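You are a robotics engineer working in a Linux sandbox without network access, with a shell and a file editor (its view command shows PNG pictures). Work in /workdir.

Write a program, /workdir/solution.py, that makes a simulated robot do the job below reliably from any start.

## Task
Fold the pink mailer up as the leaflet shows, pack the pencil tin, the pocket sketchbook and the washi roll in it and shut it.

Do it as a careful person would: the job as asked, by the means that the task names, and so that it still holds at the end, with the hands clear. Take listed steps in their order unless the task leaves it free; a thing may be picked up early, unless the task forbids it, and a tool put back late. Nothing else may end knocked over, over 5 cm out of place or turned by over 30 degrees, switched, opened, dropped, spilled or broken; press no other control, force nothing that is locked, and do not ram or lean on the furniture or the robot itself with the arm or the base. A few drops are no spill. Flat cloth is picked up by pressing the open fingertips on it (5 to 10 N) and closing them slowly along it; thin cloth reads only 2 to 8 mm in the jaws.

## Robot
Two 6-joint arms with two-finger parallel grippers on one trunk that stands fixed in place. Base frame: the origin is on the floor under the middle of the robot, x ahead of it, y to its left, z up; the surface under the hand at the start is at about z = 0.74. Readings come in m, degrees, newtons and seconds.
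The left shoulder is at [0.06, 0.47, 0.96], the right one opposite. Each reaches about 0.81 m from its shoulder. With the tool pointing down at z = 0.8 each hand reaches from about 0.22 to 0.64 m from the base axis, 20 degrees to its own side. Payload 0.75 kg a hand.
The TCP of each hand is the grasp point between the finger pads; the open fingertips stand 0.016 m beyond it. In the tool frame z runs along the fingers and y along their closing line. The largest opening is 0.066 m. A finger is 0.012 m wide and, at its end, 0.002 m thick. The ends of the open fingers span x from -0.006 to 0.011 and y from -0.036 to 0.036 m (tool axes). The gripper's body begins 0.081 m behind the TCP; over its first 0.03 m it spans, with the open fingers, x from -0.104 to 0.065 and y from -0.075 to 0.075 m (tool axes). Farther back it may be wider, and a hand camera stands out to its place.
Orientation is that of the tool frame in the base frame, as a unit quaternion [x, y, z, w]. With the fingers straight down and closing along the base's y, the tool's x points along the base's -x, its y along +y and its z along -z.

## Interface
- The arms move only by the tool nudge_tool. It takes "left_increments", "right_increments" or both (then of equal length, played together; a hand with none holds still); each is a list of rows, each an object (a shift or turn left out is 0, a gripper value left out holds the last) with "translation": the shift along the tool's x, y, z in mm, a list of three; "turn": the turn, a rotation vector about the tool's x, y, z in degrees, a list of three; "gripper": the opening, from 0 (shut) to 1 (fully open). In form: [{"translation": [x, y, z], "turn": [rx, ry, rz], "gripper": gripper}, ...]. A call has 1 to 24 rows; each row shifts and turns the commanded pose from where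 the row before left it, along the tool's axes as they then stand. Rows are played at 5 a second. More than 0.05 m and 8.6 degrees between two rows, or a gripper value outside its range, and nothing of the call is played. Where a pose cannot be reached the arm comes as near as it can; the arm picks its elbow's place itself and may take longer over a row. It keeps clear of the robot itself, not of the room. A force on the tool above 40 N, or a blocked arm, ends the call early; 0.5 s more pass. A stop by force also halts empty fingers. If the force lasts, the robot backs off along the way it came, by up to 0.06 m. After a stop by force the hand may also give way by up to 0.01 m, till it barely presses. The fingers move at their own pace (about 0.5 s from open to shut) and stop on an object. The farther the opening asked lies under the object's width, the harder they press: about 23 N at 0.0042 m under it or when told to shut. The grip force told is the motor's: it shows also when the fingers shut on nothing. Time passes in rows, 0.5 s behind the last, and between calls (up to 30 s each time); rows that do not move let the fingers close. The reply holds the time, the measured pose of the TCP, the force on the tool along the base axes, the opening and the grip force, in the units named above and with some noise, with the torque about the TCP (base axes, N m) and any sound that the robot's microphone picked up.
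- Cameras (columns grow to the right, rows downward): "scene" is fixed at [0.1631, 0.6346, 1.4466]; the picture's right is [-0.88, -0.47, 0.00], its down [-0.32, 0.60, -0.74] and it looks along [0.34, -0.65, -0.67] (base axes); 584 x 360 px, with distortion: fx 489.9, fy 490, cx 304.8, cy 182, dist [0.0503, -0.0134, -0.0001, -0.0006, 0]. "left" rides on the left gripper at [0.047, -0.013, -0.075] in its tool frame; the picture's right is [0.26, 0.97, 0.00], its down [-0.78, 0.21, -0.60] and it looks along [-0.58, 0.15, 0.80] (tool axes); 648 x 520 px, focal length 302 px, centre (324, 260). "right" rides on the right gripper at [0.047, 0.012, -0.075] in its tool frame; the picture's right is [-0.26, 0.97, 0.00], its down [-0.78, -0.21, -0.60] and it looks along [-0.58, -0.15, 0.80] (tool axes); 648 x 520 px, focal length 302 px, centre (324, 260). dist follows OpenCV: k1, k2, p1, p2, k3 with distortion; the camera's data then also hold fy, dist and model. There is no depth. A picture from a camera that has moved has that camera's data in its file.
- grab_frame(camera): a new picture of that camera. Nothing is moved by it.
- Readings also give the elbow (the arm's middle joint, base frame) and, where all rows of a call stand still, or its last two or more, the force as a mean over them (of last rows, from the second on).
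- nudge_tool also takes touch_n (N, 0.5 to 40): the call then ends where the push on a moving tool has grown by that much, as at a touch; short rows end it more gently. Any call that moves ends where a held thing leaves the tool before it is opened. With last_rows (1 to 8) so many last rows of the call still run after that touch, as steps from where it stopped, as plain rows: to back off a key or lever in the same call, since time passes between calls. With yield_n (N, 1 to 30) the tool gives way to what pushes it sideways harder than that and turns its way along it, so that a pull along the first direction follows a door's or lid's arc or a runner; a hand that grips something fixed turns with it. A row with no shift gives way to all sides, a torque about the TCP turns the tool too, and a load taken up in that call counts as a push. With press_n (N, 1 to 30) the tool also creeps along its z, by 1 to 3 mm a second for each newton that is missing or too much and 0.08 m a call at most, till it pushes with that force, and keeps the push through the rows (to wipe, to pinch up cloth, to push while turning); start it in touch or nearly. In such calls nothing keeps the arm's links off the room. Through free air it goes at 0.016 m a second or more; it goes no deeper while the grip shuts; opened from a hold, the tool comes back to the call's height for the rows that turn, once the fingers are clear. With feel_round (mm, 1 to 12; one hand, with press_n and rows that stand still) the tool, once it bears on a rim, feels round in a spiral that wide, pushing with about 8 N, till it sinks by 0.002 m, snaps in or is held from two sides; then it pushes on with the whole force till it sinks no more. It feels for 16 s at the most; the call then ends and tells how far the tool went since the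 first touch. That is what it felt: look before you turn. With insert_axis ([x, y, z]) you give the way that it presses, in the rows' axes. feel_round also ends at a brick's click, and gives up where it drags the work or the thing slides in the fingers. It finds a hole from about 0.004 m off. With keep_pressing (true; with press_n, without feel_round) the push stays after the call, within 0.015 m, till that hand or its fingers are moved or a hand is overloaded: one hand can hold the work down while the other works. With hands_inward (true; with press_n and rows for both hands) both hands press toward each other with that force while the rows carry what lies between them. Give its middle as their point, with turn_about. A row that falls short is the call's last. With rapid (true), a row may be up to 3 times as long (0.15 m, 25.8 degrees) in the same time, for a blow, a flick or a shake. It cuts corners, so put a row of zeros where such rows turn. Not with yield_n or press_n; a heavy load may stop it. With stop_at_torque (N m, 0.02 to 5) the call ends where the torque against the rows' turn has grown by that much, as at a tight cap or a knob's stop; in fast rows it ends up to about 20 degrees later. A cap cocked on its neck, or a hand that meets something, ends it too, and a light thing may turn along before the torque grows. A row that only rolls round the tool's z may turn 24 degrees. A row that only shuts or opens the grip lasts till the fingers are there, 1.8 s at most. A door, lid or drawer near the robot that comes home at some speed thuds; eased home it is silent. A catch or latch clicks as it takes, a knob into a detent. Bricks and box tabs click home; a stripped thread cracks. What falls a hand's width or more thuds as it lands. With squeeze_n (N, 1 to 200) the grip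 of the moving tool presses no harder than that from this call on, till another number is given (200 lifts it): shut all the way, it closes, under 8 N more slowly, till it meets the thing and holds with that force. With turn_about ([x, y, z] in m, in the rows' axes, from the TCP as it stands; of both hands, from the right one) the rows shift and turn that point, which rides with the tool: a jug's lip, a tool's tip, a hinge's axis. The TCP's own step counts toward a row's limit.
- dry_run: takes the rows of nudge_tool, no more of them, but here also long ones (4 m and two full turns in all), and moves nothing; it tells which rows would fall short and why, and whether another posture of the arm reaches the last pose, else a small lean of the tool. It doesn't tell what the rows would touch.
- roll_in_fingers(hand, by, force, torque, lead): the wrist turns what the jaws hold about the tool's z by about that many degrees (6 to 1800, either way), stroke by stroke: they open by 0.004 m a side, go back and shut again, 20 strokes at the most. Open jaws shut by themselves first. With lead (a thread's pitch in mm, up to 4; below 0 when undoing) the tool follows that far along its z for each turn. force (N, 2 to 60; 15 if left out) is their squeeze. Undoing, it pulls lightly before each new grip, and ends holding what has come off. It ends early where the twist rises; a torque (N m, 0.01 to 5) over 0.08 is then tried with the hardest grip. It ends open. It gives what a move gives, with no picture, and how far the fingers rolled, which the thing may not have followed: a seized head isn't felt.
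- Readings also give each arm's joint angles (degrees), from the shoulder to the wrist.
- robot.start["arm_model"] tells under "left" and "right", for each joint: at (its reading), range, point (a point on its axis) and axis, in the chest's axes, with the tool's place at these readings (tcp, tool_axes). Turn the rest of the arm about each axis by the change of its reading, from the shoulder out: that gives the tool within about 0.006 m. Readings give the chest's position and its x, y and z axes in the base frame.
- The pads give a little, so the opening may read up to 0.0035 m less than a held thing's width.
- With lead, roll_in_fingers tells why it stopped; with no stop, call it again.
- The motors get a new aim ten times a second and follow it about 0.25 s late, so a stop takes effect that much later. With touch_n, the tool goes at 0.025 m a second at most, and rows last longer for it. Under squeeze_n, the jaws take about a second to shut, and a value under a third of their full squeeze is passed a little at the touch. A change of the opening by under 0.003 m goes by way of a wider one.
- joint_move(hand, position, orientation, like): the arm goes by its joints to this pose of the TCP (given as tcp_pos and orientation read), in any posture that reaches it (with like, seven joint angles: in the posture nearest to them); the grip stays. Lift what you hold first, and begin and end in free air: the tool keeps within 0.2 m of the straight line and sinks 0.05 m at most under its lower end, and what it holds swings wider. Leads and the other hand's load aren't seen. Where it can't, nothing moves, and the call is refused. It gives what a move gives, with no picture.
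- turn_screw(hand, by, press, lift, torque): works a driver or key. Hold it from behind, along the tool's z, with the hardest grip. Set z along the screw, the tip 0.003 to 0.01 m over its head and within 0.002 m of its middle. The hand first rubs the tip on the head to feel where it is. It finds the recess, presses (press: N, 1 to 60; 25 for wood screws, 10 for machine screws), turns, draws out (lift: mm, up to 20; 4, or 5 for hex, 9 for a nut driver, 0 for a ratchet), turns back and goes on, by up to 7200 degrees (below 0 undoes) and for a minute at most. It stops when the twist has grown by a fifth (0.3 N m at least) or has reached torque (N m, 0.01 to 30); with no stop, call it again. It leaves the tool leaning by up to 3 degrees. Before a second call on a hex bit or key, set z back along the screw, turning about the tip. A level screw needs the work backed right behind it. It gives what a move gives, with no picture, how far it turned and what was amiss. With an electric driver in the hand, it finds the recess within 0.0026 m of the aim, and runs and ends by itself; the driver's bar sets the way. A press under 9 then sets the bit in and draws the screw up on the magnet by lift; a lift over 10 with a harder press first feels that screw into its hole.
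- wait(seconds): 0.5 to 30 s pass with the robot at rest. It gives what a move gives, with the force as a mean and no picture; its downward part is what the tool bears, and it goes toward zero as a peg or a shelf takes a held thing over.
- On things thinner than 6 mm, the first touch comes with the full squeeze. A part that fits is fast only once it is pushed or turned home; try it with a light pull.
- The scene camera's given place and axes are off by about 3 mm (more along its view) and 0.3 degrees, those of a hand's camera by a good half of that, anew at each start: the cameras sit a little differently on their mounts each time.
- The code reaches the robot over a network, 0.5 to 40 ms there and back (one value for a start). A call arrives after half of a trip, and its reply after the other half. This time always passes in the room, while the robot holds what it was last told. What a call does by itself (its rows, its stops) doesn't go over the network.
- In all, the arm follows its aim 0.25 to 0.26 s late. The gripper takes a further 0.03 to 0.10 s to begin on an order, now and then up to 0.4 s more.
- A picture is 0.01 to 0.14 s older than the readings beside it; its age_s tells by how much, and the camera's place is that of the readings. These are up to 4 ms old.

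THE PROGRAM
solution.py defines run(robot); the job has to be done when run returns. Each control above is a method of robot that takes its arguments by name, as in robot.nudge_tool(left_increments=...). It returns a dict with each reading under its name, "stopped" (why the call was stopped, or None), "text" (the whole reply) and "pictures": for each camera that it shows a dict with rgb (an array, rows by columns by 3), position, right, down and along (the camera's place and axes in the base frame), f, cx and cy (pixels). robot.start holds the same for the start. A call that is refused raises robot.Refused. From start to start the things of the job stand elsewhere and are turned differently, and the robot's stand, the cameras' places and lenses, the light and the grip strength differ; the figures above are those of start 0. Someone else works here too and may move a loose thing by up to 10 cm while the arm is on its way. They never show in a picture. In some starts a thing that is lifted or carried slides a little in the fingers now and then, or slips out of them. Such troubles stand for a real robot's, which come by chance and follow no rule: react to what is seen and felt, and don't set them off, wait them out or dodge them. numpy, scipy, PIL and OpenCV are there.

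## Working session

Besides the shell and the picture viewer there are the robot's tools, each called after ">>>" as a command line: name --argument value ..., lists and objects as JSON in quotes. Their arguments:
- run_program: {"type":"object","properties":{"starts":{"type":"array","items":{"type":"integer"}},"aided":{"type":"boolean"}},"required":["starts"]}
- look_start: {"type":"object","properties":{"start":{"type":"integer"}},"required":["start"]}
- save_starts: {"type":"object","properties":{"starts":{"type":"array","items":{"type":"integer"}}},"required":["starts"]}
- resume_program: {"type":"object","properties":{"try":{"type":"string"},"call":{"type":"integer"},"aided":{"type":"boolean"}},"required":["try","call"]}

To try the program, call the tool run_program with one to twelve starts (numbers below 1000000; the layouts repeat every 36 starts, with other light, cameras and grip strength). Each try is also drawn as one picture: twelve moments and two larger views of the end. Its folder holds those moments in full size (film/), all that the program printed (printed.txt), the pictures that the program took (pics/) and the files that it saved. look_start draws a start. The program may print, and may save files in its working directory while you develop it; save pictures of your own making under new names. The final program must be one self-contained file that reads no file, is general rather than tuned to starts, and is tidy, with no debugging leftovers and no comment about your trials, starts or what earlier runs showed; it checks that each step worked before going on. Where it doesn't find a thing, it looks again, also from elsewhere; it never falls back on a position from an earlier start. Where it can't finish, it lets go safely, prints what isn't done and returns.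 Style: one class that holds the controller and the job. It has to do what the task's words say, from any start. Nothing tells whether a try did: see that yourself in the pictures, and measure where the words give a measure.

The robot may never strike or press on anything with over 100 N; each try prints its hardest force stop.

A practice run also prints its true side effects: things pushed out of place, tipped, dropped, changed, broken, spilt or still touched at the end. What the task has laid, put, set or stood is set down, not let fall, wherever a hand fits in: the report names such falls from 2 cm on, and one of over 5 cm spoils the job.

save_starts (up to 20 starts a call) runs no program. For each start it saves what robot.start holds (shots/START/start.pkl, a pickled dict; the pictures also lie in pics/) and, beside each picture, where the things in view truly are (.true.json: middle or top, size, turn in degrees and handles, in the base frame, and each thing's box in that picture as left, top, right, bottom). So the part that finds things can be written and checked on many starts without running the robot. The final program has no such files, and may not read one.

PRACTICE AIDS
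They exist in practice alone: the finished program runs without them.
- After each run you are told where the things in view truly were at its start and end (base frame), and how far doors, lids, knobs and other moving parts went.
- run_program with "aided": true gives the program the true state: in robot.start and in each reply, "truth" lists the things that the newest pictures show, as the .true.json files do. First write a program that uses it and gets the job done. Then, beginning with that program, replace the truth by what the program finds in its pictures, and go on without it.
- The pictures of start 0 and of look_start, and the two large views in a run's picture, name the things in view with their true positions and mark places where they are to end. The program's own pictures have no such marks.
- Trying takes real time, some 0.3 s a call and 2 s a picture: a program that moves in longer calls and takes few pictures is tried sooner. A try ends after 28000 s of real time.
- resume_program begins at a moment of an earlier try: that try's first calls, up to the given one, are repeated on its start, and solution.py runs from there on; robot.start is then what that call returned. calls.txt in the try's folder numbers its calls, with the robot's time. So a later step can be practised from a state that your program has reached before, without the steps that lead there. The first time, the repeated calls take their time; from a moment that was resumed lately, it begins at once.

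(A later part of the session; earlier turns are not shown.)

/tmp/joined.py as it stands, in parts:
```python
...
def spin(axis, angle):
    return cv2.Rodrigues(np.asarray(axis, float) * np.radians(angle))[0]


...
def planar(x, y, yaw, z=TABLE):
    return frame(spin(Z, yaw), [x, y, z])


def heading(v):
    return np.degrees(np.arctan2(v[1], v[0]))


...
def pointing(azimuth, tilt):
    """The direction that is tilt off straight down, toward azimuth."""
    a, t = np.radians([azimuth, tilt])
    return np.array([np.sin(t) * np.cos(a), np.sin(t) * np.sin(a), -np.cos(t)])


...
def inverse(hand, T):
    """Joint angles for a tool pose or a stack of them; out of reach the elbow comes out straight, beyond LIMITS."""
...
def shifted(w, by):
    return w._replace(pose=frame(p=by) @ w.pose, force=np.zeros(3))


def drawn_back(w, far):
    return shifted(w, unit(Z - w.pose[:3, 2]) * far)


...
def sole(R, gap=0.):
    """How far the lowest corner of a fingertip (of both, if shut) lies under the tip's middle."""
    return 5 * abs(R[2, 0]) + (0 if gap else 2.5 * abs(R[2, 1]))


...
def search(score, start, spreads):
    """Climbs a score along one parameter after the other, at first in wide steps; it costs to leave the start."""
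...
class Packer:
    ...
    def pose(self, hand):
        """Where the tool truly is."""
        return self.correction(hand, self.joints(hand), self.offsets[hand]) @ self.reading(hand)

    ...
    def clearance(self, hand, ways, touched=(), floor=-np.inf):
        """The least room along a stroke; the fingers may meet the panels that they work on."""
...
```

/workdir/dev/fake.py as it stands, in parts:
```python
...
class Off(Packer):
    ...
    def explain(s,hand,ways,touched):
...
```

```bash
cd /workdir; for n in 29 24; do echo "== $n"; grep -a -v "^[0-9]* \. \|travel" runs/124_start$n/out.txt | cut -c1-170 | head -75; done
```

```text
== 29
0 MARK STAGE find the mailer and the things 0s cpu1 rss107
6 measure left 194.0 206.0
9 measure left 210.0 212.0
14 measure left 154.0 166.0
18 measure left 227.0 248.0
23 measure right 201.0 229.0
27 measure right 162.0 180.0
31 measure right 166.0 183.0
34 measure right 208.0 238.0
36 measure scene 364.0 369.0
36 calibrated 73.3 87 [ 0.   0.2  0.  -2.6  0.8  0.1] [ 0.8 -0.1 -0.4  0.4 -1.5  0.5]
39 find pencil tin 4.5 [517.5 280.4 746. ] (34, 72, 16)
42 find pocket sketchbook 3.4 [364.6 291.9 746. ] (50, 38, 17)
45 find washi roll 3.7 [442.4 286.8 746. ] (44, 44, 16)
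45 frame [2.1 4.9] 0.6
45 survey 0.0 232.5 652.7 [440.5 286.4] -94.3
45 MARK STAGE raise the front and back walls 106s cpu6 rss173
45 MARK folding the right inner wall 106s cpu6 rss173
45 nip right 10.0 [ -3.8  -0.  -99.9]
51 closed 16.1 61.3 [1.  0.8 1. ] 6.5 2.2
52 carried 16.1 61.0 [-0.2 -0.1  1.5]
59 LOOK 741/789 (369,-58,-102) d(-2,0,0) RIW=18 err -0.9 0.0 -0.2
59 place [ 370. -110.]
59 MARK  136s cpu7 rss173
59 slide right 6 6 {'right inner wall': np.float64(42.0)} [-73.9   0.  -67.4]
64 pinched 1.9 [-0.2 -0.2  2. ]
72 LOOK 690/782 (368,-110,-90) d(0,-2,-0) RIW=21 err -0.2 0.4 -0.2
72 MARK folding the left inner wall 163s cpu9 rss173
72 nip left 4.2 [  3.8  64.2 -76.5]
77 closed 18 62.0 [-2.4  0.2 -0.7] 4.0 2.2
78 carried 18 60.1 [-1.8 -0.  -0.5]
85 LOOK 706/802 (369,-110,-90) d(0,0,0) LIW=16 err -0.1 0.2 -0.0
85 MARK folding the right lid wing 186s cpu10 rss173
85 nip right 6.4 [ -3.8  50.  -86.5]
91 closed 18 60.6 [1.5 0.4 2. ] 4.0 2.2
92 carried 18 49.9 [ 4.7 -0.2  0.6]
99 LOOK 648/749 (369,-109,-89) d(-2,0,1) RLW=12 err -0.4 0.4 0.1
99 MARK folding the back wall 215s cpu11 rss173
99 plan right 5.0 hold [-23.    4.    5.6] [ 16.6  62.1 -76.6]
99 tool [  0.  -13.9 -99. ]
109 pressed [1.6 0.  1.2] [ 1.  -1.3 -0.4]
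117 LOOK 710/802 (370,-109,-90) d(1,1,-0) BW=41 L=2 RLW=25 err -0.6 0.6 0.0
117 MARK folding the back wall 256s cpu13 rss179
117 hold 6 [-130.8  -10.     5.6] [ 53.    0.  -84.8]
117 tool [-82.1 -36.6 -43.8]
126 pressed [-1.2  8.6 12.6] [ 0.8  1.2 -0.5]
134 LOOK 751/878 (370,-111,-90) d(1,1,-0) BW=71 L=4 RBE=-2 RLW=24 err -0.9 0.5 -0.3
134 place [ 373. -110.]
134 MARK folding the front wall 301s cpu16 rss344
134 nip left 2.6 [ 64.2   3.8 -76.5]
140 closed 18 59.4 [ 1.2 -1.8  0.4] 4.0 2.2
141 carried 18 39.7 [-3.5  5.1 -4.3]
142 NOTE left hand out of reach, approached as far as the arm can: row 1 (row 1: the arm can't take that pose from this posture; short by 0.0 m and 3.0 degrees)
142 TROUBLE the left arm fell short
144 RECOVER left [-14.1  -9.1 -34. ] 1.6
149 LOOK 890/935 (369,-94,-89) d(-16,-2,1) FW=1 BW=67 err -1.2 0.4 -0.5
149 MARK folding the front wall 328s cpu17 rss344
149 nip left 5.1 [ 49.9   5.1 -86.5]
155 closed 18 61.0 [-0.  -4.   1.1] 2.4 2.9
156 carried 18 39.0 [-8.1  5.2 -3.9]
157 NOTE left hand out of reach, approached as far as the arm can: row 1 (row 1: the arm can't take that pose from this posture; short by 0.0 m and 3.0 degrees)
157 TROUBLE the left arm fell short
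159 RECOVER left [-15.4  -7.8 -29.9] 1.0
164 LOOK 981/1018 (370,-91,-88) d(-3,1,0) FW=0 err -0.9 0.5 -0.1
164 MARK folding the front wall 360s cpu18 rss344
164 nip left 6.0 [ 49.9   6.3 -86.4]
171 closed 18 57.8 [-0.7 -5.   1.5] 2.4 3.6
172 carried 18 39.4 [-3.8  1.4 -3.2]
179 LOOK 981/1011 (372,-94,-88) d(2,2,1) FW=0 err -1.2 0.2 -0.5
179 MARK folding the front wall 386s cpu19 rss344
179 nip left 5.3 [ 49.9   7.5 -86.4]
185 closed 18 40.9 [  2.3 -13.1   3.5] -0.8 4.3
185 carried 18 40.9 [  2.3 -13.1   3.5]
192 LOOK 921/960 (373,-94,-88) d(1,1,0) FW=-0 err -0.6 0.4 -0.4
192 MARK folding the front wall 404s cpu21 rss344
== 24
0 MARK STAGE find the mailer and the things 0s cpu1 rss107
6 measure left 172.0 174.0
9 measure left 253.0 262.0
11 measure left 259.0 264.0
15 measure left 194.0 198.0
20 measure right 180.0 197.0
22 measure right 204.0 218.0
26 measure right 231.0 247.0
28 measure right 213.0 223.0
30 measure scene 238.0 307.0
30 calibrated 69.5 87 [-0.2 -0.1  0.4 -1.   0.9 -2.1] [-0.8 -0.4  0.3  4.  -0.2 -3. ]
33 find pencil tin 4.7 [371.4 182.  746. ] (34, 72, 16)
36 find pocket sketchbook 3.6 [524.1 186.1 746. ] (50, 38, 17)
39 find washi roll 3.1 [446.1 184.  746. ] (44, 44, 16)
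39 frame [-1.4  4.5] 0.2
39 survey 0.0 230.6 646.5 [448.2 184. ] 91.2
39 MARK STAGE raise the front and back walls 84s cpu6 rss173
39 MARK folding the right inner wall 84s cpu6 rss173
39 nip right 10.0 [ -3.8  -0.  -99.9]
46 closed 18 63.5 [-0.8  1.   0.4] 6.5 2.2
47 carried 18 61.3 [-0.4  0.9  1.2]
54 LOOK 719/750 (363,-152,-97) d(-1,0,0) RIW=17 err -0.3 0.3 -0.1
54 place [ 365. -120.]
54 MARK  115s cpu7 rss173
54 slide right 6 6 {'right inner wall': np.float64(42.0)} [-74.2   0.  -67. ]
59 pinched 1.9 [0.1 1.9 1.6]
67 LOOK 760/821 (364,-120,-90) d(0,-1,-0) RIW=21 err 0.3 -0.1 0.0
67 MARK folding the left inner wall 142s cpu9 rss173
67 nip left 2.5 [  3.8  64.2 -76.5]
72 closed 18 64.3 [-1.1 -0.3 -1.8] 4.0 2.2
73 carried 18 60.0 [-1.3 -0.5 -1.6]
74 NOTE left hand out of reach, approached as far as the arm can: row 1 (row 1: the arm can't take that pose from this posture; short by 0.0 m and 3.0 degrees)
74 TROUBLE the left arm fell short
76 RECOVER left [ -9.9  -7.6 -26.4] 2.4
81 LOOK 774/829 (354,-119,-88) d(-1,-10,2) LIW=13 err 0.3 -0.1 0.0
81 MARK folding the right lid wing 169s cpu10 rss173
81 nip right 6.8 [ -3.8  50.  -86.5]
86 closed 18 61.6 [1.1 0.9 1.1] 4.0 2.2
87 carried 18 49.8 [ 4.9  0.7 -0.6]
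88 NOTE right hand out of reach, approached as far as the arm can: row 1 (row 1: the arm can't take that pose from this posture; short by 0.0 m and 3.0 degrees)
88 TROUBLE the right arm fell short
91 RECOVER right [  7.1 -13.2 -29.2] 1.4
95 LOOK 669/702 (340,-116,-88) d(-4,-15,-0) RLW=17 err 0.3 -0.2 0.1
95 MARK folding the back wall 194s cpu10 rss173
95 plan right 5.0 hold [-105.1   -5.2    5.9] [ 13.7  51.2 -84.8]
95 tool [-37.7 -37.5 -84.7]
105 pressed [ 0.2 -0.9 -0.3] [ 1.1 -3.5 -1.6]
113 LOOK 878/931 (330,-118,-93) d(2,-10,-5) BW=40 L=1 RLW=21 err -0.4 -0.4 0.2
113 MARK folding the back wall 234s cpu12 rss184
113 hold 6 [-130.8  -10.     5.6] [ 53.    0.  -84.8]
113 tool [-72.7 -52.8 -43.8]
124 pressed [-2.4  8.3 10.6] [ 0.9  0.9 -1.3]
132 LOOK 819/877 (331,-120,-93) d(2,1,-0) BW=71 L=3 RLW=23 err -0.6 0.3 -0.3
132 place [ 373. -115.]
132 MARK  293s cpu16 rss393
132 slide right 6 6 {'right inner wall': np.float64(42.0)} [-74.6   0.  -66.6]
137 pinched 2.1 [-0.5  0.3  2.4]
145 LOOK 972/1016 (373,-116,-90) d(1,-0,-0) RIW=21 err -0.1 -0.1 -0.2
145 MARK folding the front wall 320s cpu17 rss393
145 nip left 3.3 [ 64.2   3.8 -76.5]
150 closed 18 58.9 [ 0.8 -1.8 -1.4] 4.0 2.2
151 carried 18 38.5 [-4.1  1.6 -5.9]
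158 LOOK 963/1000 (375,-119,-89) d(3,2,1) FW=0 err 0.0 -0.1 0.4
158 MARK folding the front wall 345s cpu18 rss393
158 nip left 2.4 [ 64.2   5.1 -76.5]
164 closed 18 56.7 [ 1.7 -6.2 -1.3] 1.9 2.9
165 carried 18 39.0 [-3.6  1.1 -5.7]
172 LOOK 972/1016 (375,-121,-89) d(2,1,0) FW=0 err -0.0 -0.2 0.1
172 MARK folding the front wall 372s cpu19 rss393
172 nip left 1.9 [ 64.2   6.3 -76.5]
177 closed 17.1 40.5 [  4.1 -12.2   0.7] -2.4 3.6
177 carried 17.1 40.5 [  4.1 -12.2   0.7]
184 LOOK 941/995 (377,-122,-89) d(2,1,0) FW=-0 err -0.1 0.4 -0.3
184 MARK folding the front wall 390s cpu21 rss393
184 nip left 2.7 [ 64.2   5.1 -76.5]
```

```bash
cd /workdir; cat > dev/t92.py <<'E'
import glob,re,sys
rows=[]
for f in sorted(glob.glob('/workdir/runs/12[024]_start*/out.txt')+glob.glob('/workdir/runs/11[789]_start*/out.txt')):
    L=[l for l in open(f,errors='replace') if not re.match(r'\d+ (\.|travel) ',l)]
    last=''
    for i,l in enumerate(L):
        if ' LOOK ' in l: last=re.search(r'\((.*?)\)',l)[1]
        if re.match(r'\d+ nip ',l):
            name=''.join(w[0] for w in re.search(r'folding the ([a-z ]*)',L[i-1])[1].split()).upper() if 'folding' in L[i-1] else '?'
            nxt=L[i+1:i+8]
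            c=next((x for x in nxt if 'closed' in x or 'STOP' in x),'').split(None,2)[-1].strip()[:40]
            k=next((x for x in nxt if 'carried' in x or 'STOP' in x),'').split(None,3)[-1].strip()[:24]
            lk=next((x for x in L[i+1:] if 'LOOK' in x),'')
            r=re.search(name+r'=(\S+)',lk)
            v=re.findall(r'-?\d+\.?\d*',l.split('nip')[1])
            rows.append((name,l.split()[2][0],round(max(abs(float(v[1])),abs(float(v[2])))*(1 if max(map(float,v[1:3]),key=abs)>0 else -1)),f.split('/')[3].replace('start',''),last,c,k,r and r[1], 'SHORT' if any('fell short' in x for x in nxt[:5]) else ''))
seen=set()
for r in sorted(rows,key=lambda r:r[:3]):
    if (r[0],r[3]) in seen and sys.argv[1:]==['first']: continue
    seen.add((r[0],r[3]))
    if r[0] in sys.argv[2:] or not sys.argv[2:]: print(*r)
E
python dev/t92.py first | awk '{print}' | cut -c1-130 | grep -v "^RLW\|^LIW"
```

```text
FW l 4 122_28  18 61.7 [ 0.4 -0.7 -0.2] 4.0 2.2 60.2 [-0.1 -0.7  0.3] 18 
FW l 50 122_12 367,-107,-90 18 59.8 [ 1.2 -2.1  0.2] 4.0 2.2 58.6 [ 0.2 -0.9 -0.1] 15 
FW l 50 124_29 369,-94,-89 18 61.0 [-0.  -4.   1.1] 2.4 2.9 39.0 [-8.1  5.2 -3.9] 0 SHORT
FW l 64 118_12 372,-109,-89 18 59.5 [ 0.3 -1.9 -1.3] 4.0 2.2 58.9 [-0.9 -0.3 -1.7] 15 
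FW l 64 118_18 372,-107,-90 18 63.7 [ 0.9 -1.4  1. ] 4.0 2.2 59.3 [ 0.2 -1.3  0.5] 14 
FW l 64 118_3 371,-120,-90 18 57.5 [ 1.  -2.8 -1.1] 4.0 2.2 56.2 [-0.  -1.3 -0.9] 13 
FW l 64 118_7 365,-113,-91 18 59.3 [-0.7 -2.3  1.5] 4.0 2.2 59.1 [-1.6 -1.4  1.1] 14 
FW l 64 118_9 371,-115,-90 18 59.8 [ 1.4 -1.2  0.9] 4.0 2.2 58.7 [-0.2 -0.3  0.4] 14 
FW l 64 120_14 373,-113,-90 18 57.1 [ 1.1 -3.9 -1.6] 4.0 2.2 56.8 [ 0.2 -2.3 -1.6] 14 
FW l 64 120_20 370,-107,-89 row 3 (left hand): the force on the tool 3 (left hand): the force 0 
FW l 64 120_3 370,-119,-90 18 57.9 [-0.9 -1.3 -2. ] 4.0 2.2 38.9 [-6.2  1.7 -6.7] 0 
FW l 64 120_7 365,-111,-89 18 59.5 [ 0.8 -2.1  0.9] 4.0 2.2 58.9 [-0.2 -1.2  0.8] 14 
FW l 64 122_10 372,-111,-90 18 60.5 [-0.5 -1.3 -0.7] 4.0 2.2 59.0 [-1.3 -0.8 -0.8] 14 
FW l 64 122_16 371,-106,-90 18 60.0 [ 0.6 -1.6  0.4] 4.0 2.2 59.3 [-0.1  0.1 -0.3] 13 
FW l 64 122_18 372,-109,-90 18 62.1 [ 0.5 -2.3  1.3] 4.0 2.2 59.7 [-0.1 -2.3  0.8] 14 
FW l 64 122_6 369,-125,-90 18 58.4 [ 0.1 -0.1 -2. ] 4.0 2.2 58.2 [-0.   0.8 -0.6] 14 
FW l 64 122_9 372,-120,-90 18 59.3 [-0.3 -1.1  0.5] 4.0 2.2 59.6 [-0.6  0.4  0.3] 13 
FW l 64 124_23 374,-108,-90 18 59.9 [-0.3 -0.9  1.5] 4.0 2.2 59.5 [-0.7  0.2  0.6] 15 
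FW l 64 124_24 373,-116,-90 18 58.9 [ 0.8 -1.8 -1.4] 4.0 2.2 38.5 [-4.1  1.6 -5.9] 0 
FW l 64 124_25 370,-110,-90 18 62.3 [-1.  -2.5 -1.7] 4.0 2.2 59.1 [-1.4 -2.3 -2.1] 14 
FW l 64 124_27 375,-130,-89 18 58.2 [-2.1 -0.4 -2.3] 4.0 2.2 58.4 [-1.8  1.2 -1.2] 15 
FW l 64 124_30 370,-113,-90 18 63.4 [0.7 0.6 0.2] 4.0 2.2 59.6 [-0.1  0.4  0.4] 16 
FW l 64 124_35 369,-111,-91 18 60.1 [ 0.4 -1.8 -0.6] 4.0 2.2 58.7 [-0.9 -0.8 -0.6] 14 
FW r -64 118_4 375,-171,-90 18 62.4 [ 1.2 -0.8 -0.1] 4.0 2.2 59.7 [ 1.4 -0.2 -0.8] 15 SHORT
FW r -64 120_4 373,-169,-90 18 59.7 [-1.2 -1.3 -0.1] 4.0 2.2 59.4 [-0.2  0.5 -1. ] 15 SHORT
FW r -64 122_2 371,-123,-89 18 61.7 [ 0.  -1.9 -0.2] 4.0 2.2 59.2 [ 0.5 -0.9 -0.4] 17 SHORT
FW r -64 124_32 371,-176,-90 row 2 (right hand): the force on the too 2 (right hand): the forc -1 
FW r 4 118_1  18 61.0 [ 0.9 -1.9  0.6] 4.0 2.2 60.3 [ 1.1 -1.1  1.2] 18 
FW r 4 118_13  18 61.9 [-0.4 -0.5  0.1] 4.0 2.2 59.9 [ 0.1 -0.2  0.4] 17 
FW r 4 120_1  18 61.9 [ 0.7 -1.8  0.8] 4.0 2.2 60.2 [ 0.9 -1.4  1.2] 18 
FW r 4 120_13  18 61.4 [ 0.2 -1.6 -0.3] 4.0 2.2 60.3 [ 0.2 -1.1  0.6] 17 
FW r 4 120_15  18 60.5 [-0.8 -1.6  0.4] 4.0 2.2 60.3 [-0.1 -0.4  1.4] 17 
FW r 4 122_17  18 61.4 [ 0.5 -2.1 -0.6] 4.0 2.2 60.4 [ 1.  -1.2  0.4] 17 
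FW r 4 124_26  18 61.5 [-1.4 -1.6 -0.8] 4.0 2.2 60.3 [-1.2 -1.4  0.1] 17 
FW r 17 118_0  18 59.8 [ 0.6 -2.8  0.7] 4.0 2.2 59.8 [ 0.8 -1.7  0.8] 17 
FW r 17 120_0  18 61.3 [-2.2 -2.2 -0.1] 4.0 2.2 60.2 [-1.7 -1.5  0.4] 17 
FW r 34 122_33 343,-107,-90 18 62.4 [ 1.3 -0.3 -0.3] 4.0 2.2 39.1 [ 0.1  7.5 -3.8] 15 
FW r 50 120_19 365,-182,-92 18 62.4 [-1.3 -1.3 -0.3] 4.0 2.2 59.5 [-1.9 -0.3 -0. ] 17 
FW r 50 120_5  18 58.9 [-0.1 -2.2 -1.2] 4.0 2.2 58.7 [-0.5 -0.5 -1.3] 18 
FW r 50 122_11 375,-219,-90 18 59.7 [-0.6 -1.1  0.1] 4.0 2.2 59.7 [-1.3  1.   0.3] 16 
FW r 50 122_8 354,-175,-90 18 61.7 [-1.8 -1.3  0. ] 4.0 2.2 59.7 [-3.2 -0.   0.3] 16 
FW r 50 124_21 366,-177,-91 18 62.6 [-0.7 -0.5  0.8] 4.0 2.2 59.6 [-3.   0.2  1. ] 15 
FW r 64 120_22 371,-181,-90 18 63.1 [-0.8 -0.5  0.4] 4.0 2.2 40.8 [-2.2  8.3 -4.1] 13 
RIW r -50 124_31  18 63.3 [ 1.1  0.9 -0.7] 6.5 2.2 39.7 [-5.   4.8 -5.2] 5 
RIW r -50 124_34  18 65.4 [ 2.4  0.9 -0.1] 6.5 2.2 39.6 [-5.   5.6 -4.5] 4(!7) 
RIW r -17 118_12  14.4 58.1 [ 0.6 -1.6  0.3] 6.5 2.2 57.5 [-0.2 -1.2  0.4] 11 
RIW r -17 120_14  15.3 59.6 [0.6 0.7 1.3] 6.5 2.2 57.2 [-1.1  0.9  1. ] 11 
RIW r -17 120_19  18 59.3 [-0.5  1.1 -0.6] 6.5 2.2 57.9 [-1.1  1.1 -0.5] 16 
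RIW r -17 120_22  18 64.7 [ 2.2 -1.2 -0. ] 6.5 2.2 61.3 [ 1.1 -1.1  0.6] 16 
RIW r -17 122_12  18 60.4 [ 0.4  3.4 -0.6] 6.5 2.2 58.2 [ 0.2  3.4 -0.8] 16 
RIW r -17 124_35  18 58.8 [-0.1 -0.7 -0.3] 6.5 2.2 57.9 [-0.8 -0.4 -0.3] 16 
RIW r -4 118_0 391,-93,-49 18 61.7 [ 1.9 -0.6  1. ] 6.5 2.2 61.2 [ 1.3 -0.6  1.6] 18 
RIW r -4 118_1 317,-171,-45 17.6 62.9 [ 2.4 -1.3  1.5] 6.5 2.2 60.4 [ 2.5 -1.1  2.4] 17 
RIW r -4 118_13 369,-111,-47 18 62.3 [ 1.  -1.9  0.1] 6.5 2.2 61.1 [ 0.7 -1.5  0.5] 16 
RIW r -4 118_18  17.9 60.3 [ 0.9 -0.4  0. ] 6.5 2.2 60.2 [-0.2 -0.5  0.8] 17 
RIW r -4 118_3  12.7 61.8 [1.6 0.4 1.1] 6.5 2.2 57.6 [2.2 0.8 2.4] 17 
RIW r -4 118_4  18 60.4 [-0.7  0.8 -0.9] 6.5 2.2 57.9 [-0.1  1.3 -0.5] 18 
RIW r -4 118_7  18 63.7 [-0.1  1.2  0.7] 6.5 2.2 60.6 [0.3 1.2 1.5] 14 
RIW r -4 118_9  18 63.7 [ 0.4 -1.1 -1.4] 6.5 2.2 60.6 [-0.4 -2.  -0.7] 18 
RIW r -4 120_0 385,-96,-47 18 63.7 [1.  1.1 0.6] 6.5 2.2 61.1 [1.  0.9 1.2] 16 
RIW r -4 120_1 312,-206,-41 18 61.8 [ 3.5 -0.6  1.5] 6.5 2.2 60.8 [ 2.  -1.5  2.2] 17 
RIW r -4 120_13 368,-114,-48 18 62.3 [ 1.  -1.8 -0.2] 6.5 2.2 61.1 [ 1.  -1.1  0.4] 16 
RIW r -4 120_15 347,-193,-45 18 62.9 [ 0.4 -0.3  0.6] 6.5 2.2 61.2 [-0.2 -0.4  1.1] 18 
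RIW r -4 120_20  17.0 63.0 [ 1.6 -1.1 -0.3] 6.5 2.2 60.9 [ 1.6 -0.9  0.5] 17 
RIW r -4 120_3  14.6 62.2 [0.7 0.6 1. ] 6.5 2.2 59.9 [0.6 0.6 2. ] 18 
RIW r -4 120_4  17.2 60.6 [-0.6 -1.3 -0.8] 6.5 2.2 57.8 [-0.4 -1.  -0.4] 18 
RIW r -4 120_5 348,-86,-47 18 61.7 [ 0.4 -0.6 -1.9] 6.5 2.2 56.2 [ 1.  -1.2 -0.1] 11 
RIW r -4 120_7  15.6 63.0 [0.7 0.5 0.6] 6.5 2.2 61.4 [0.3 0.5 1.6] 17 
RIW r -4 122_10  16.9 62.6 [ 1.1 -0.7  0. ] 6.5 2.2 61.0 [ 0.9 -0.4  0.7] 19 
RIW r -4 122_11  15.4 59.0 [ 0.6 -0.5  0.1] 6.5 2.2 58.1 [ 0.3 -0.3  0.6] 16 
RIW r -4 122_16  18 60.8 [ 0.6  0.  -0.8] 6.5 2.2 60.3 [-0.1  0.1 -0.1] 18 
RIW r -4 122_17 370,-207,-44 18 63.0 [ 2.  -0.7  0.2] 6.5 2.2 61.2 [ 0.8 -2.1  1.1] 17 
RIW r -4 122_18  18 60.4 [ 0.8 -0.1 -0.1] 6.5 2.2 60.3 [-0.4 -0.2  0.9] 17 
RIW r -4 122_2  18 60.5 [ 0.9 -1.  -0.2] 6.5 2.2 60.4 [-0.4 -0.8  0.5] 17 
RIW r -4 122_33  15.0 63.3 [0.2 1.2 0.5] 6.5 2.2 61.0 [0.5 1.  1.2] 18 
RIW r -4 122_6  18 62.1 [ 2.1 -0.6  0.1] 6.5 2.2 61.2 [2.2 0.1 1. ] 17 
RIW r -4 122_8  18 61.3 [ 1.7 -1.1 -0.8] 6.5 2.2 61.0 [ 0.9 -0.7  0.4] 18 
RIW r -4 122_9  18 62.9 [ 0.4 -1.4 -1.7] 6.5 2.2 60.6 [-0.2 -2.3 -0.6] 17 
RIW r -4 124_21  12.7 61.3 [ 3.3 -0.5  0.5] 6.5 2.2 61.0 [ 2.5 -0.3  1.6] 18 
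RIW r -4 124_23  16.3 62.9 [-0.2  0.4  0.9] 6.5 2.2 61.2 [-0.3  0.2  1.7] 19 
RIW r -4 124_24  18 63.5 [-0.8  1.   0.4] 6.5 2.2 61.3 [-0.4  0.9  1.2] 17 
RIW r -4 124_25  18 62.0 [ 1.4 -0.4 -0.1] 6.5 2.2 61.2 [ 1.  -0.1  0.5] 11 
RIW r -4 124_26 382,-182,-48 18 63.5 [ 0.6 -0.8 -0.4] 6.5 2.2 61.3 [ 0.5 -1.2  0.1] 17 
RIW r -4 124_27  18 62.6 [2.1 1.7 0.7] 6.5 2.2 61.2 [1.5 1.8 1.2] 17 
RIW r -4 124_29  16.1 61.3 [1.  0.8 1. ] 6.5 2.2 61.0 [-0.2 -0.1  1.5] 18 
RIW r -4 124_30  18 60.1 [0.8 0.  0.2] 6.5 2.2 60.1 [-0.3 -0.   0.6] 16 
RIW r -4 124_32  18 60.2 [ 0.  -0.2 -1.6] 6.5 2.2 57.9 [ 0.1  0.  -1.4] 16 
RIW r 17 122_28 378,8,-45 18 64.3 [ 1.1 -2.  -0.6] 6.5 2.2 61.2 [ 1.3 -2.3  0.2] 14 SHORT
```

```bash
cd /workdir; ./o 124_start29 136 145 | cut -c1-220; ./o 124_start31 44 48 | cut -c1-220;  ./o 124_start31 98 103 | cut -c1-220; grep -n "def sole" -A8 src/a_geom.py; grep -n "def way" -A8 src/a_geom.py; grep -n "^EDGES" -A4 src/a_geom.py; grep -n "^TIP\|^LIMITS\|^OPEN\|^SKIN" -A1 src/a_geom.py; sed -n 140,143p runs/124_start29/calls.txt | cut -c1-400
```

```text
136 . l 2 F [-1.8 2.8 2.2] ask [0. 0. 0.] tip [-31.1 -85.2 10.2] miss [-1.9 0.1 -1. ] gap 65.8 bias [0. 0. 0.]
137 . l 1 F [-2.1 4.3 1.9] ask [0. 0. 0.] tip [-29.2 -84.7 10.6] miss [-0.1 0.6 -0.7] gap 65.8 bias [0. 0. 0.]
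138 . l 3 F [-1.7 5.3 13.6] ask [0. 0. -8.] tip [-27.8 -85. 5.9] miss [1.4 0.3 0.7] gap 65.8 bias [0. 0. 0.]
139 . l 1 F [-2.2 6.1 25. ] ask [0. 0. -18.] tip [-27.8 -85. 5.6] miss [1.4 0.3 0.4] gap 65.7 bias [0. 0. 0.]
140 . l 6 F [-4. 4.5 23.6] ask [0. 0. -18.] tip [-28. -85. 5.7] miss [1.2 -1.8 0.4] gap 59.4 bias [0. 0. 0.]
140 closed 18 59.4 [1.2 -1.8 0.4] 4.0 2.2
141 . l 15 F [4.5 -6.7 8.8] ask [0. 0. -18.] tip [-32.7 -75.3 14.8] miss [-3.5 5.1 -4.3] gap 39.7 bias [0. 0. 0.]
141 carried 18 39.7 [-3.5 5.1 -4.3]
142 NOTE left hand out of reach, approached as far as the arm can: row 1 (row 1: the arm can't take that pose from this posture; short by 0.0 m and 3.0 degrees)
142 . l 4 F [-2.8 3.5 4.4] ask [0. 0. 0.] tip [-29.4 -79.3 19.5] miss [-0.2 1.1 0.3] gap 65.5 bias [0. 0. 0.]
142 TROUBLE the left arm fell short
143 . l 3 F [-2.8 2.8 3.4] ask [0. 0. 0.] tip [-29.3 -79.3 19.6] miss [-0.1 1.2 0.4] gap 65.3 bias [0. 0. 0.]
144 . l 8 F [4.1 -5.2 -4.2] ask [0. 0. 0.] tip [-67.7 -78. 49.7] miss [-14.1 -9.1 -34. ] gap 65.9 bias [0. 0. 0.]
144 RECOVER left [-14.1 -9.1 -34. ] 1.6
144 travel left 25 14 7
145 . l 8 F [1.2 -0.3 -2.4] ask [0. 0. 0.] tip [-104.3 32.2 223.5] miss [-1.5 0.8 -1.1] gap 65.9 bias [0. 0. 0.]
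145 travel right 40 14 1
44 . r 3 F [-4.3 -3.8 17. ] ask [0. 0. -8.] tip [187.5 22.2 3.7] miss [0. 0.8 -0.7] gap 65.8 bias [-0.1 -0.1 -0. ]
45 . r 1 F [-3.1 -3.3 34.9] ask [0. 0. -18.] tip [187.5 22.3 3.6] miss [0. 1. -0.8] gap 65.8 bias [-0.1 -0.1 -0. ]
46 . r 6 F [-5.8 -6.1 33.8] ask [0. 0. -18.] tip [186.6 22.3 3.8] miss [1.1 0.9 -0.7] gap 63.3 bias [-0.1 -0.1 -0. ]
46 closed 18 63.3 [1.1 0.9 -0.7] 6.5 2.2
47 . r 15 F [3.5 4.8 1.5] ask [0. 0. -18.] tip [177.7 26.2 13.2] miss [-5. 4.8 -5.2] gap 39.7 bias [-0.1 -0.1 -0. ]
47 carried 18 39.7 [-5. 4.8 -5.2]
48 . r 4 F [-0.2 0.4 -2. ] ask [0. 0. 0.] tip [182.5 23.2 19.9] miss [-0.2 1.8 1.6] gap 66.1 bias [-0.1 -0.1 -0. ]
98 . r 2 F [-2.8 -1.9 1.4] ask [0. 0. 0.] tip [194.7 18.8 9.3] miss [1.7 -1.8 0.3] gap 65.6 bias [-0.1 -0.1 -0.1]
99 . r 1 F [-3.2 -1.6 2.4] ask [0. 0. 0.] tip [193. 20.1 7.8] miss [0.1 -0.4 -1.2] gap 65.6 bias [-0.1 -0.1 -0.1]
100 . r 3 F [-2. -4.5 27.4] ask [0. 0. -8.] tip [192.8 21.2 4.5] miss [-0.1 0.6 1.4] gap 65.7 bias [-0.1 -0.1 -0.1]
101 . r 1 F [-1.7 -4.8 30.4] ask [0. 0. -10.2] tip [192.8 21.2 4.5] miss [-0.2 0.7 1.5] gap 65.7 bias [-0.1 -0.1 -0.1]
102 STOP row 6 (right hand): the force on the tool passed its limit at 41 N (the re
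102 . r 6 F [1.8 1.3 6.4] ask [0. 0. -10.2] tip [195.3 21.5 4.2] miss [4.3 0.9 1. ] gap 61.5 bias [-0.1 -0.1 -0.1]
102 TROUBLE stopped in row 6 (right hand): the force
103 . r 3 F [0.6 1. 1. ] ask [0. 0. 0.] tip [194.7 21.7 4.4] miss [-0.6 0.2 0.2] gap 66.0 bias [0. 0. 0.]
321:def sole(R, gap=0.):
322-    """How far the lowest corner of a fingertip (of both, if shut) lies under the tip's middle."""
323-    return 5 * abs(R[2, 0]) + (0 if gap else 2.5 * abs(R[2, 1]))
324-
325-
326-@functools.lru_cache(None)
327-def patch(name, x, y):
328-    """Dense points of a panel's outer face round one of its points."""
329-    outline = PANELS[name].outline
291:def way(tip, R, gap=0., finger=0, force=(0, 0, 0), fold=None):
292-    """A waypoint in the box frame, by the tip of one finger (1, -1) or the point between the tips (0)."""
293-    return Way(frame(R, tip - R @ (TIP + Y * finger * gap / 2)), gap, np.array(force, float), fold or {})
294-
295-
296-def shifted(w, by):
297-    return w._replace(pose=frame(p=by) @ w.pose, force=np.zeros(3))
298-
299-
237:EDGES = {'front wall': [(30, -114.3), (-30, -114.3)], 'right lid wing': [(125.8, 174)],
238-         **{f'{side} inner wall': [(214 * s, 0), (214 * s, 22), (214 * s, -22)] for side, s in SIDE.items()}}  # where flaps are taken
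239-LID = ('lid', 'tuck flap', 'left lid wing', 'right lid wing')
240-
241-
29:LIMITS = np.array([[-170, -100, 36, -168, 14, -166], [170, 68, 172, 168, 121, 166]], float)
30-DEAD_BAND = np.array([.1, .81, .39, .14, .15, .17])
--
32:TIP, OPEN = np.array([4., 0, 16]), 66.
33-TABLE, PLATFORM = 740., (170., 833.)
--
307:SKIN = np.concatenate([np.linspace((x0, y * 2.5, 16), (x1, y * 29, -45), 30) for x0, x1 in ((-1.5, -27), (9.5, 29)) for y in (1, -1)])
308-
140 268.2 s nudge_tool
141 271.7 s nudge_tool
142 273.1 s nudge_tool
143 274.2 s nudge_tool
```

```bash
cd /workdir; cat dev/fake.py | head -60; sed -n 20,75p src/a_geom.py
```

```text
import sys; sys.path.insert(0,'/workdir/dev')
from harness import *
class FakeRobot:
    def __init__(s,n=29):
        s.start=pickle.load(open(f'/workdir/shots/{n}/start.pkl','rb')); s.o={k:v for k,v in s.start.items() if k not in('pictures','truth','text')}; s.o['stopped']=None; s.o['text']=''; s.calls=0; s.rows=0
        s.T={h:frame(Rotation.from_quat(s.o[h+'_orientation']).as_matrix(),np.array(s.o[h+'_tcp_pos'])*1000) for h in HANDS}
    def nudge_tool(s,**a):
        s.calls+=1
        for h in HANDS:
            for r in a.get(h+'_increments',[]):
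                s.rows+=1
                assert norm(r.get('translation',[0,0,0]))<=50 and norm(r.get('turn',[0,0,0]))<=8.6
                s.T[h]=s.T[h]@frame(spin(r.get('turn',[0,0,0]),1),r.get('translation',[0,0,0]))
                if 'gripper' in r: s.o[h+'_finger_gap']=max(r['gripper']*.066,.06*('squeeze_n' in a))
            q=inverse(h,s.T[h]); s.o[h+'_joint angles']=np.insert(q,2,0); s.o[h+'_tcp_pos']=s.T[h][:3,3]/1000; s.o[h+'_orientation']=Rotation.from_matrix(s.T[h][:3,:3]).as_quat()
        return dict(s.o)
    def wait(s,seconds): return dict(s.o)
class Off(Packer):
    quiet=('braced','lid','rolled','released','press','pinched','closed','carried','pressed','slid','travel','tool')
    def __init__(s,box,**fold):
        super().__init__(FakeRobot()); s.box=box; s.t=time.time()
        s.bias={h:np.zeros(6) for h in HANDS}
        s.set(**fold)
    def set(s,**fold):
        for k in CREASES:
            if ab(k) in fold: s.fold[k]=float(fold[ab(k)])
    def say(s,*a):
        if isinstance(a[0],list): return
        if a[0]=='travel' and a[2]<5 or a[0] not in s.quiet: print(*[round(float(x),1) if isinstance(x,float) else x for x in a],f'({time.time()-s.t:.1f}s)'); s.t=time.time()
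    def peek(s,*a): return ''
    def miss(s,h): return np.zeros(3)
    def explain(s,hand,ways,touched):
        out=[]
        for w in ways:
            fold={**s.fold,**w.fold}; P=panel_poses(fold); q=inverse(hand,s.box@w.pose)
            t=[(s.reach(hand,w.pose[None],w.gap)[0],'reach%s'%np.minimum(q-LIMITS[0],LIMITS[1]-q).argmin())]
            if s.holding==OTHER[hand]: t.append((hand_distance(w.pose,w.gap,s.arm_points(s.holding,s.here(s.holding)))-4,'hand'))
            for n in CREASES:
                c=apply(P[n],panel_points(n)); c=c[c[:,2]>5]
                t.append((hand_distance(w.pose,w.gap,c,BODY)-5,'B'+ab(n)))
                if n not in touched: t.append((hand_distance(w.pose,w.gap,c,FINGERS)+2,'F'+ab(n)))
            out.append('%.0f:%s'%min(t))
        print('   ',' '.join(out),ways[1].pose[:3,2].round(2)*100,ways[-2].pose[:3,2].round(2)*100,ways[1].pose[:3,0].round(1))
    def roomiest(s,hand,strokes,touched):
        strokes=list(strokes)
        try: w=super().roomiest(hand,strokes,touched)
        except Halt:
            s.explain(hand,max(strokes,key=lambda k:s.clearance(hand,k,touched)),touched); raise
        if s.clearance(hand,w,touched)<3: s.explain(hand,w,touched)
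        return w

# ---------------------------------------------------------------- the robot

HANDS = ('left', 'right')
OTHER = {'left': 'right', 'right': 'left'}
SIDE = {'left': -1, 'right': 1}
SHOULDER = {'left': np.array([60., 470, 960]), 'right': np.array([60., -470, 960])}
SENSE = {'left': np.array([-1., 1, 1, -1, 1, -1]), 'right': np.ones(6)}
UPPER_ARM, BEND, FOREARM, HAND = np.hypot(300, 60), np.arctan2(60, 300), 300., 199.7
LIMITS = np.array([[-170, -100, 36, -168, 14, -166], [170, 68, 172, 168, 121, 166]], float)
DEAD_BAND = np.array([.1, .81, .39, .14, .15, .17])
STIFFNESS = np.array([1150, 4600, 4000, 900, 1100, 200.])  # N mm a degree
TIP, OPEN = np.array([4., 0, 16]), 66.
TABLE, PLATFORM = 740., (170., 833.)


def unit(v):
    return np.asarray(v, float) / norm(v)


def spin(axis, angle):
    return cv2.Rodrigues(np.asarray(axis, float) * np.radians(angle))[0]


def rotvec(R):
    return Rotation.from_matrix(R).as_rotvec(degrees=True)


def frame(R=np.eye(3), p=0):
    T = np.eye(4)
    T[:3, :3], T[:3, 3] = R, p
    return T


def planar(x, y, yaw, z=TABLE):
    return frame(spin(Z, yaw), [x, y, z])


def heading(v):
    return np.degrees(np.arctan2(v[1], v[0]))


def wrap(angle, period=360):
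    return (angle + period / 2) % period - period / 2


def apply(T, points):
    """Points moved by a pose, or by each of a stack of poses."""
    return np.asarray(points, float) @ T[..., :3, :3].swapaxes(-1, -2) + (T[:3, 3] if T.ndim == 2 else T[:, None, :3, 3])


def between(A, B, t):
    return frame(A[:3, :3] @ spin(rotvec(A[:3, :3].T @ B[:3, :3]), t), A[:3, 3] + (B[:3, 3] - A[:3, 3]) * t)


def apart(A, B):
```

```bash
cd /workdir/dev; cat > t93.py <<'E'
from fake import *
def strokes(s,name,lean,edge,finger,top=48):
    out, (outside, dip) = PANELS[name].out, s.nips[name]
    axis = np.cross(out, Z)
    R = spin(out, lean) @ aim(pointing(heading(-out), dip), out * finger)
    foot = np.array([*edge, CARD + sole(R, OPEN)]) - out * (OPEN - outside)
    down = way(foot, R, OPEN, -finger)
    turned = [way(foot, spin(axis, a) @ R, OPEN - 4, -finger, fold={name: a}) for a in (0, .8, 2.3, 3.8, *top * np.array([.25, .5, .75, 1, .8, .55]))]
    return [shifted(down, Z * 45), shifted(down, Z * 6), down, *turned, shifted(turned[-1], Z * 60)]
for box in [(373,-110,-90),(373,-60,-90),(373,-170,-90),(400,-110,-90),(373,-110,-75),(373,-110,-60)]:
  s=Off(planar(*box),BW=71,L=4,RLW=24,RIW=20,LIW=16); print(box)
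  for hand in HANDS:
    for lean in (0,10,-10,20,-20,30,-30,40,-40):
        best=max(((s.clearance(hand,strokes(s,'front wall',lean,e,f),['front wall']),e,f) for e in EDGES['front wall'] for f in (1,-1)))
        if best[0]>-8: print('  ',hand,lean,round(best[0],1),best[1:],end=';')
    print()
s=Off(planar(373,-110,-90),BW=71,L=4,RLW=24,RIW=20,LIW=16)
for e in EDGES['front wall']:
  for f in (1,-1):
    w=strokes(s,'front wall',0,e,f); s.explain('right',w,['front wall']); print(inverse('right',s.box@w[2].pose),inverse('right',s.box@w[-4].pose))
w=strokes(s,'front wall',40,(-30,-114.3),1)
for lean in 40,-40:
  for f in 1,-1:
    w=strokes(s,'front wall',lean,(-30,-114.3),f); print(lean,f,w[0].pose[:3,2]*100,s.clearance('left',w,['front wall']));
    if s.clearance('left',w,['front wall'])>0: print(np.array([inverse('left',s.box@x.pose) for x in w+[drawn_back(w[-2],70)]]))
E
python t93.py
```

```text
(373, -110, -90)
   left 30 0.2 ((-30, -114.3), 1);   left 40 3.2 ((-30, -114.3), -1);
   right 40 -6.4 ((30, -114.3), -1);   right -40 -1.9 ((30, -114.3), -1);
(373, -60, -90)
   left 20 -6.5 ((-30, -114.3), 1);   left 30 0.2 ((-30, -114.3), 1);   left 40 3.4 ((-30, -114.3), -1);
   right -40 -1.9 ((30, -114.3), -1);
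(373, -170, -90)
   left 40 -6.4 ((-30, -114.3), 1);
   right 20 -6.5 ((-30, -114.3), 1);   right 30 -0.0 ((-30, -114.3), 1);   right 40 -1.0 ((30, -114.3), 1);   right -40 -1.9 ((30, -114.3), -1);
(400, -110, -90)
   left 30 -6.4 ((-30, -114.3), 1);   left 40 1.6 ((-30, -114.3), 1);
   right -40 -1.9 ((30, -114.3), -1);
(373, -110, -75)
   left 30 -1.6 ((-30, -114.3), -1);   left 40 -1.9 ((30, -114.3), -1);
   right 20 -7.8 ((-30, -114.3), 1);   right 40 -1.9 ((30, -114.3), -1);   right -40 -1.9 ((30, -114.3), -1);
(373, -110, -60)
   left 30 -6.7 ((-30, -114.3), -1);   left 40 -1.9 ((30, -114.3), -1);
   right 20 -6.5 ((-30, -114.3), 1);   right 30 -6.7 ((-30, -114.3), -1);   right 40 -1.0 ((30, -114.3), 1);   right -40 -1.9 ((30, -114.3), -1);
    26:reach4 24:reach4 24:reach4 25:reach4 26:reach4 27:reach4 29:reach4 34:reach1 29:reach1 15:BTF -18:BTF 7:BTF 28:reach1 35:BBW [   0.    4. -100.] [  0. -41. -91.] [1. 0. 0.]
[ 56.7  31.  108.8  -2.9  39.1 -31.1] [ 40.3  52.7  73.7  27.6  91.4 -58.6]
    18:reach5 18:reach5 18:reach5 18:reach5 19:reach5 21:reach5 23:reach5 32:reach5 30:reach1 15:BTF -18:BTF 7:BTF 27:BRLW 35:BBW [   0.    4. -100.] [  0. -41. -91.] [-1.  0. -0.]
[ 56.1  30.2 110.5  -3.   38.2 148.4] [ 39.6  51.9  75.6  27.2  90.8 120.4]
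    26:reach1 24:reach1 24:reach1 26:reach1 28:reach1 30:reach1 29:reach1 27:reach1 22:reach1 15:BTF -18:BTF 7:BTF 21:reach1 27:reach1 [   0.    4. -100.] [  0. -41. -91.] [1. 0. 0.]
[ 60.9  37.6  95.1  -2.7  46.2 -27.3] [ 45.   60.7  56.8  30.7  97.3 -50.8]
    14:reach5 14:reach5 14:reach5 14:reach5 15:reach5 17:reach5 19:reach5 26:reach5 23:reach1 15:BTF -18:BTF 7:BTF 22:reach1 29:reach1 [   0.    4. -100.] [  0. -41. -91.] [-1.  0. -0.]
[ 60.4  36.7  97.1  -2.7  45.2 152.3] [ 44.4  59.5  59.5  30.3  96.3 128.1]
40 1 [ 64.2   3.8 -76.5] 1.6274842702536318
[[ 61.8  40.1  91.3  55.   19.2 104.5]
 [ 61.8  45.2  90.6  66.9  17.1  92. ]
 [ 61.8  46.   90.4  68.8  16.8  89.9]
 [ 61.6  46.1  90.1  68.4  17.   90.2]
 [ 61.3  46.2  89.8  67.7  17.9  91.3]
 [ 60.9  46.4  89.3  66.6  19.5  93.1]
 [ 60.4  46.5  88.6  65.6  21.1  94.7]
 [ 58.   47.9  85.   62.8  29.9 101.5]
 [ 54.6  51.1  78.6  62.   42.5 109.1]
 [ 51.6  55.7  71.1  63.1  54.6 116. ]
 [ 49.1  61.5  62.4  65.6  65.9 123.3]
 [ 51.1  56.7  69.5  63.5  56.9 117.4]
 [ 54.   51.9  77.2  62.1  45.  110.5]
 [ 54.   44.7  78.1  57.   48.2 118. ]
 [ 51.2  42.1  82.2  57.6  49.3 114.6]]
40 -1 [ 64.2   3.8 -76.5] 3.1513393839111465
[[ 62.1  40.2  89.7  51.5  19.9 -71.6]
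 [ 62.1  45.2  89.1  62.6  17.4 -83.3]
 [ 62.1  46.   89.   64.5  17.2 -85.2]
 [ 61.9  46.2  88.7  64.1  17.4 -85. ]
 [ 61.7  46.2  88.4  63.6  18.2 -84.2]
 [ 61.2  46.4  87.8  62.9  19.9 -82.7]
 [ 60.7  46.6  87.1  62.3  21.5 -81.4]
 [ 58.3  48.1  83.3  60.6  30.4 -75.6]
 [ 54.8  51.5  76.7  60.6  43.2 -68.7]
 [ 51.8  56.3  68.7  62.1  55.3 -62. ]
 [ 49.2  62.5  59.4  64.9  66.6 -54.7]
 [ 51.2  57.4  67.   62.6  57.6 -60.6]
 [ 54.2  52.3  75.2  60.8  45.6 -67.4]
 [ 54.2  45.3  75.9  55.8  49.  -60.1]
 [ 51.5  42.7  80.1  56.6  50.  -63.5]]
-40 1 [-64.2   3.8 -76.5] -24.690067525979785
-40 -1 [-64.2   3.8 -76.5] -24.690067525979785
```

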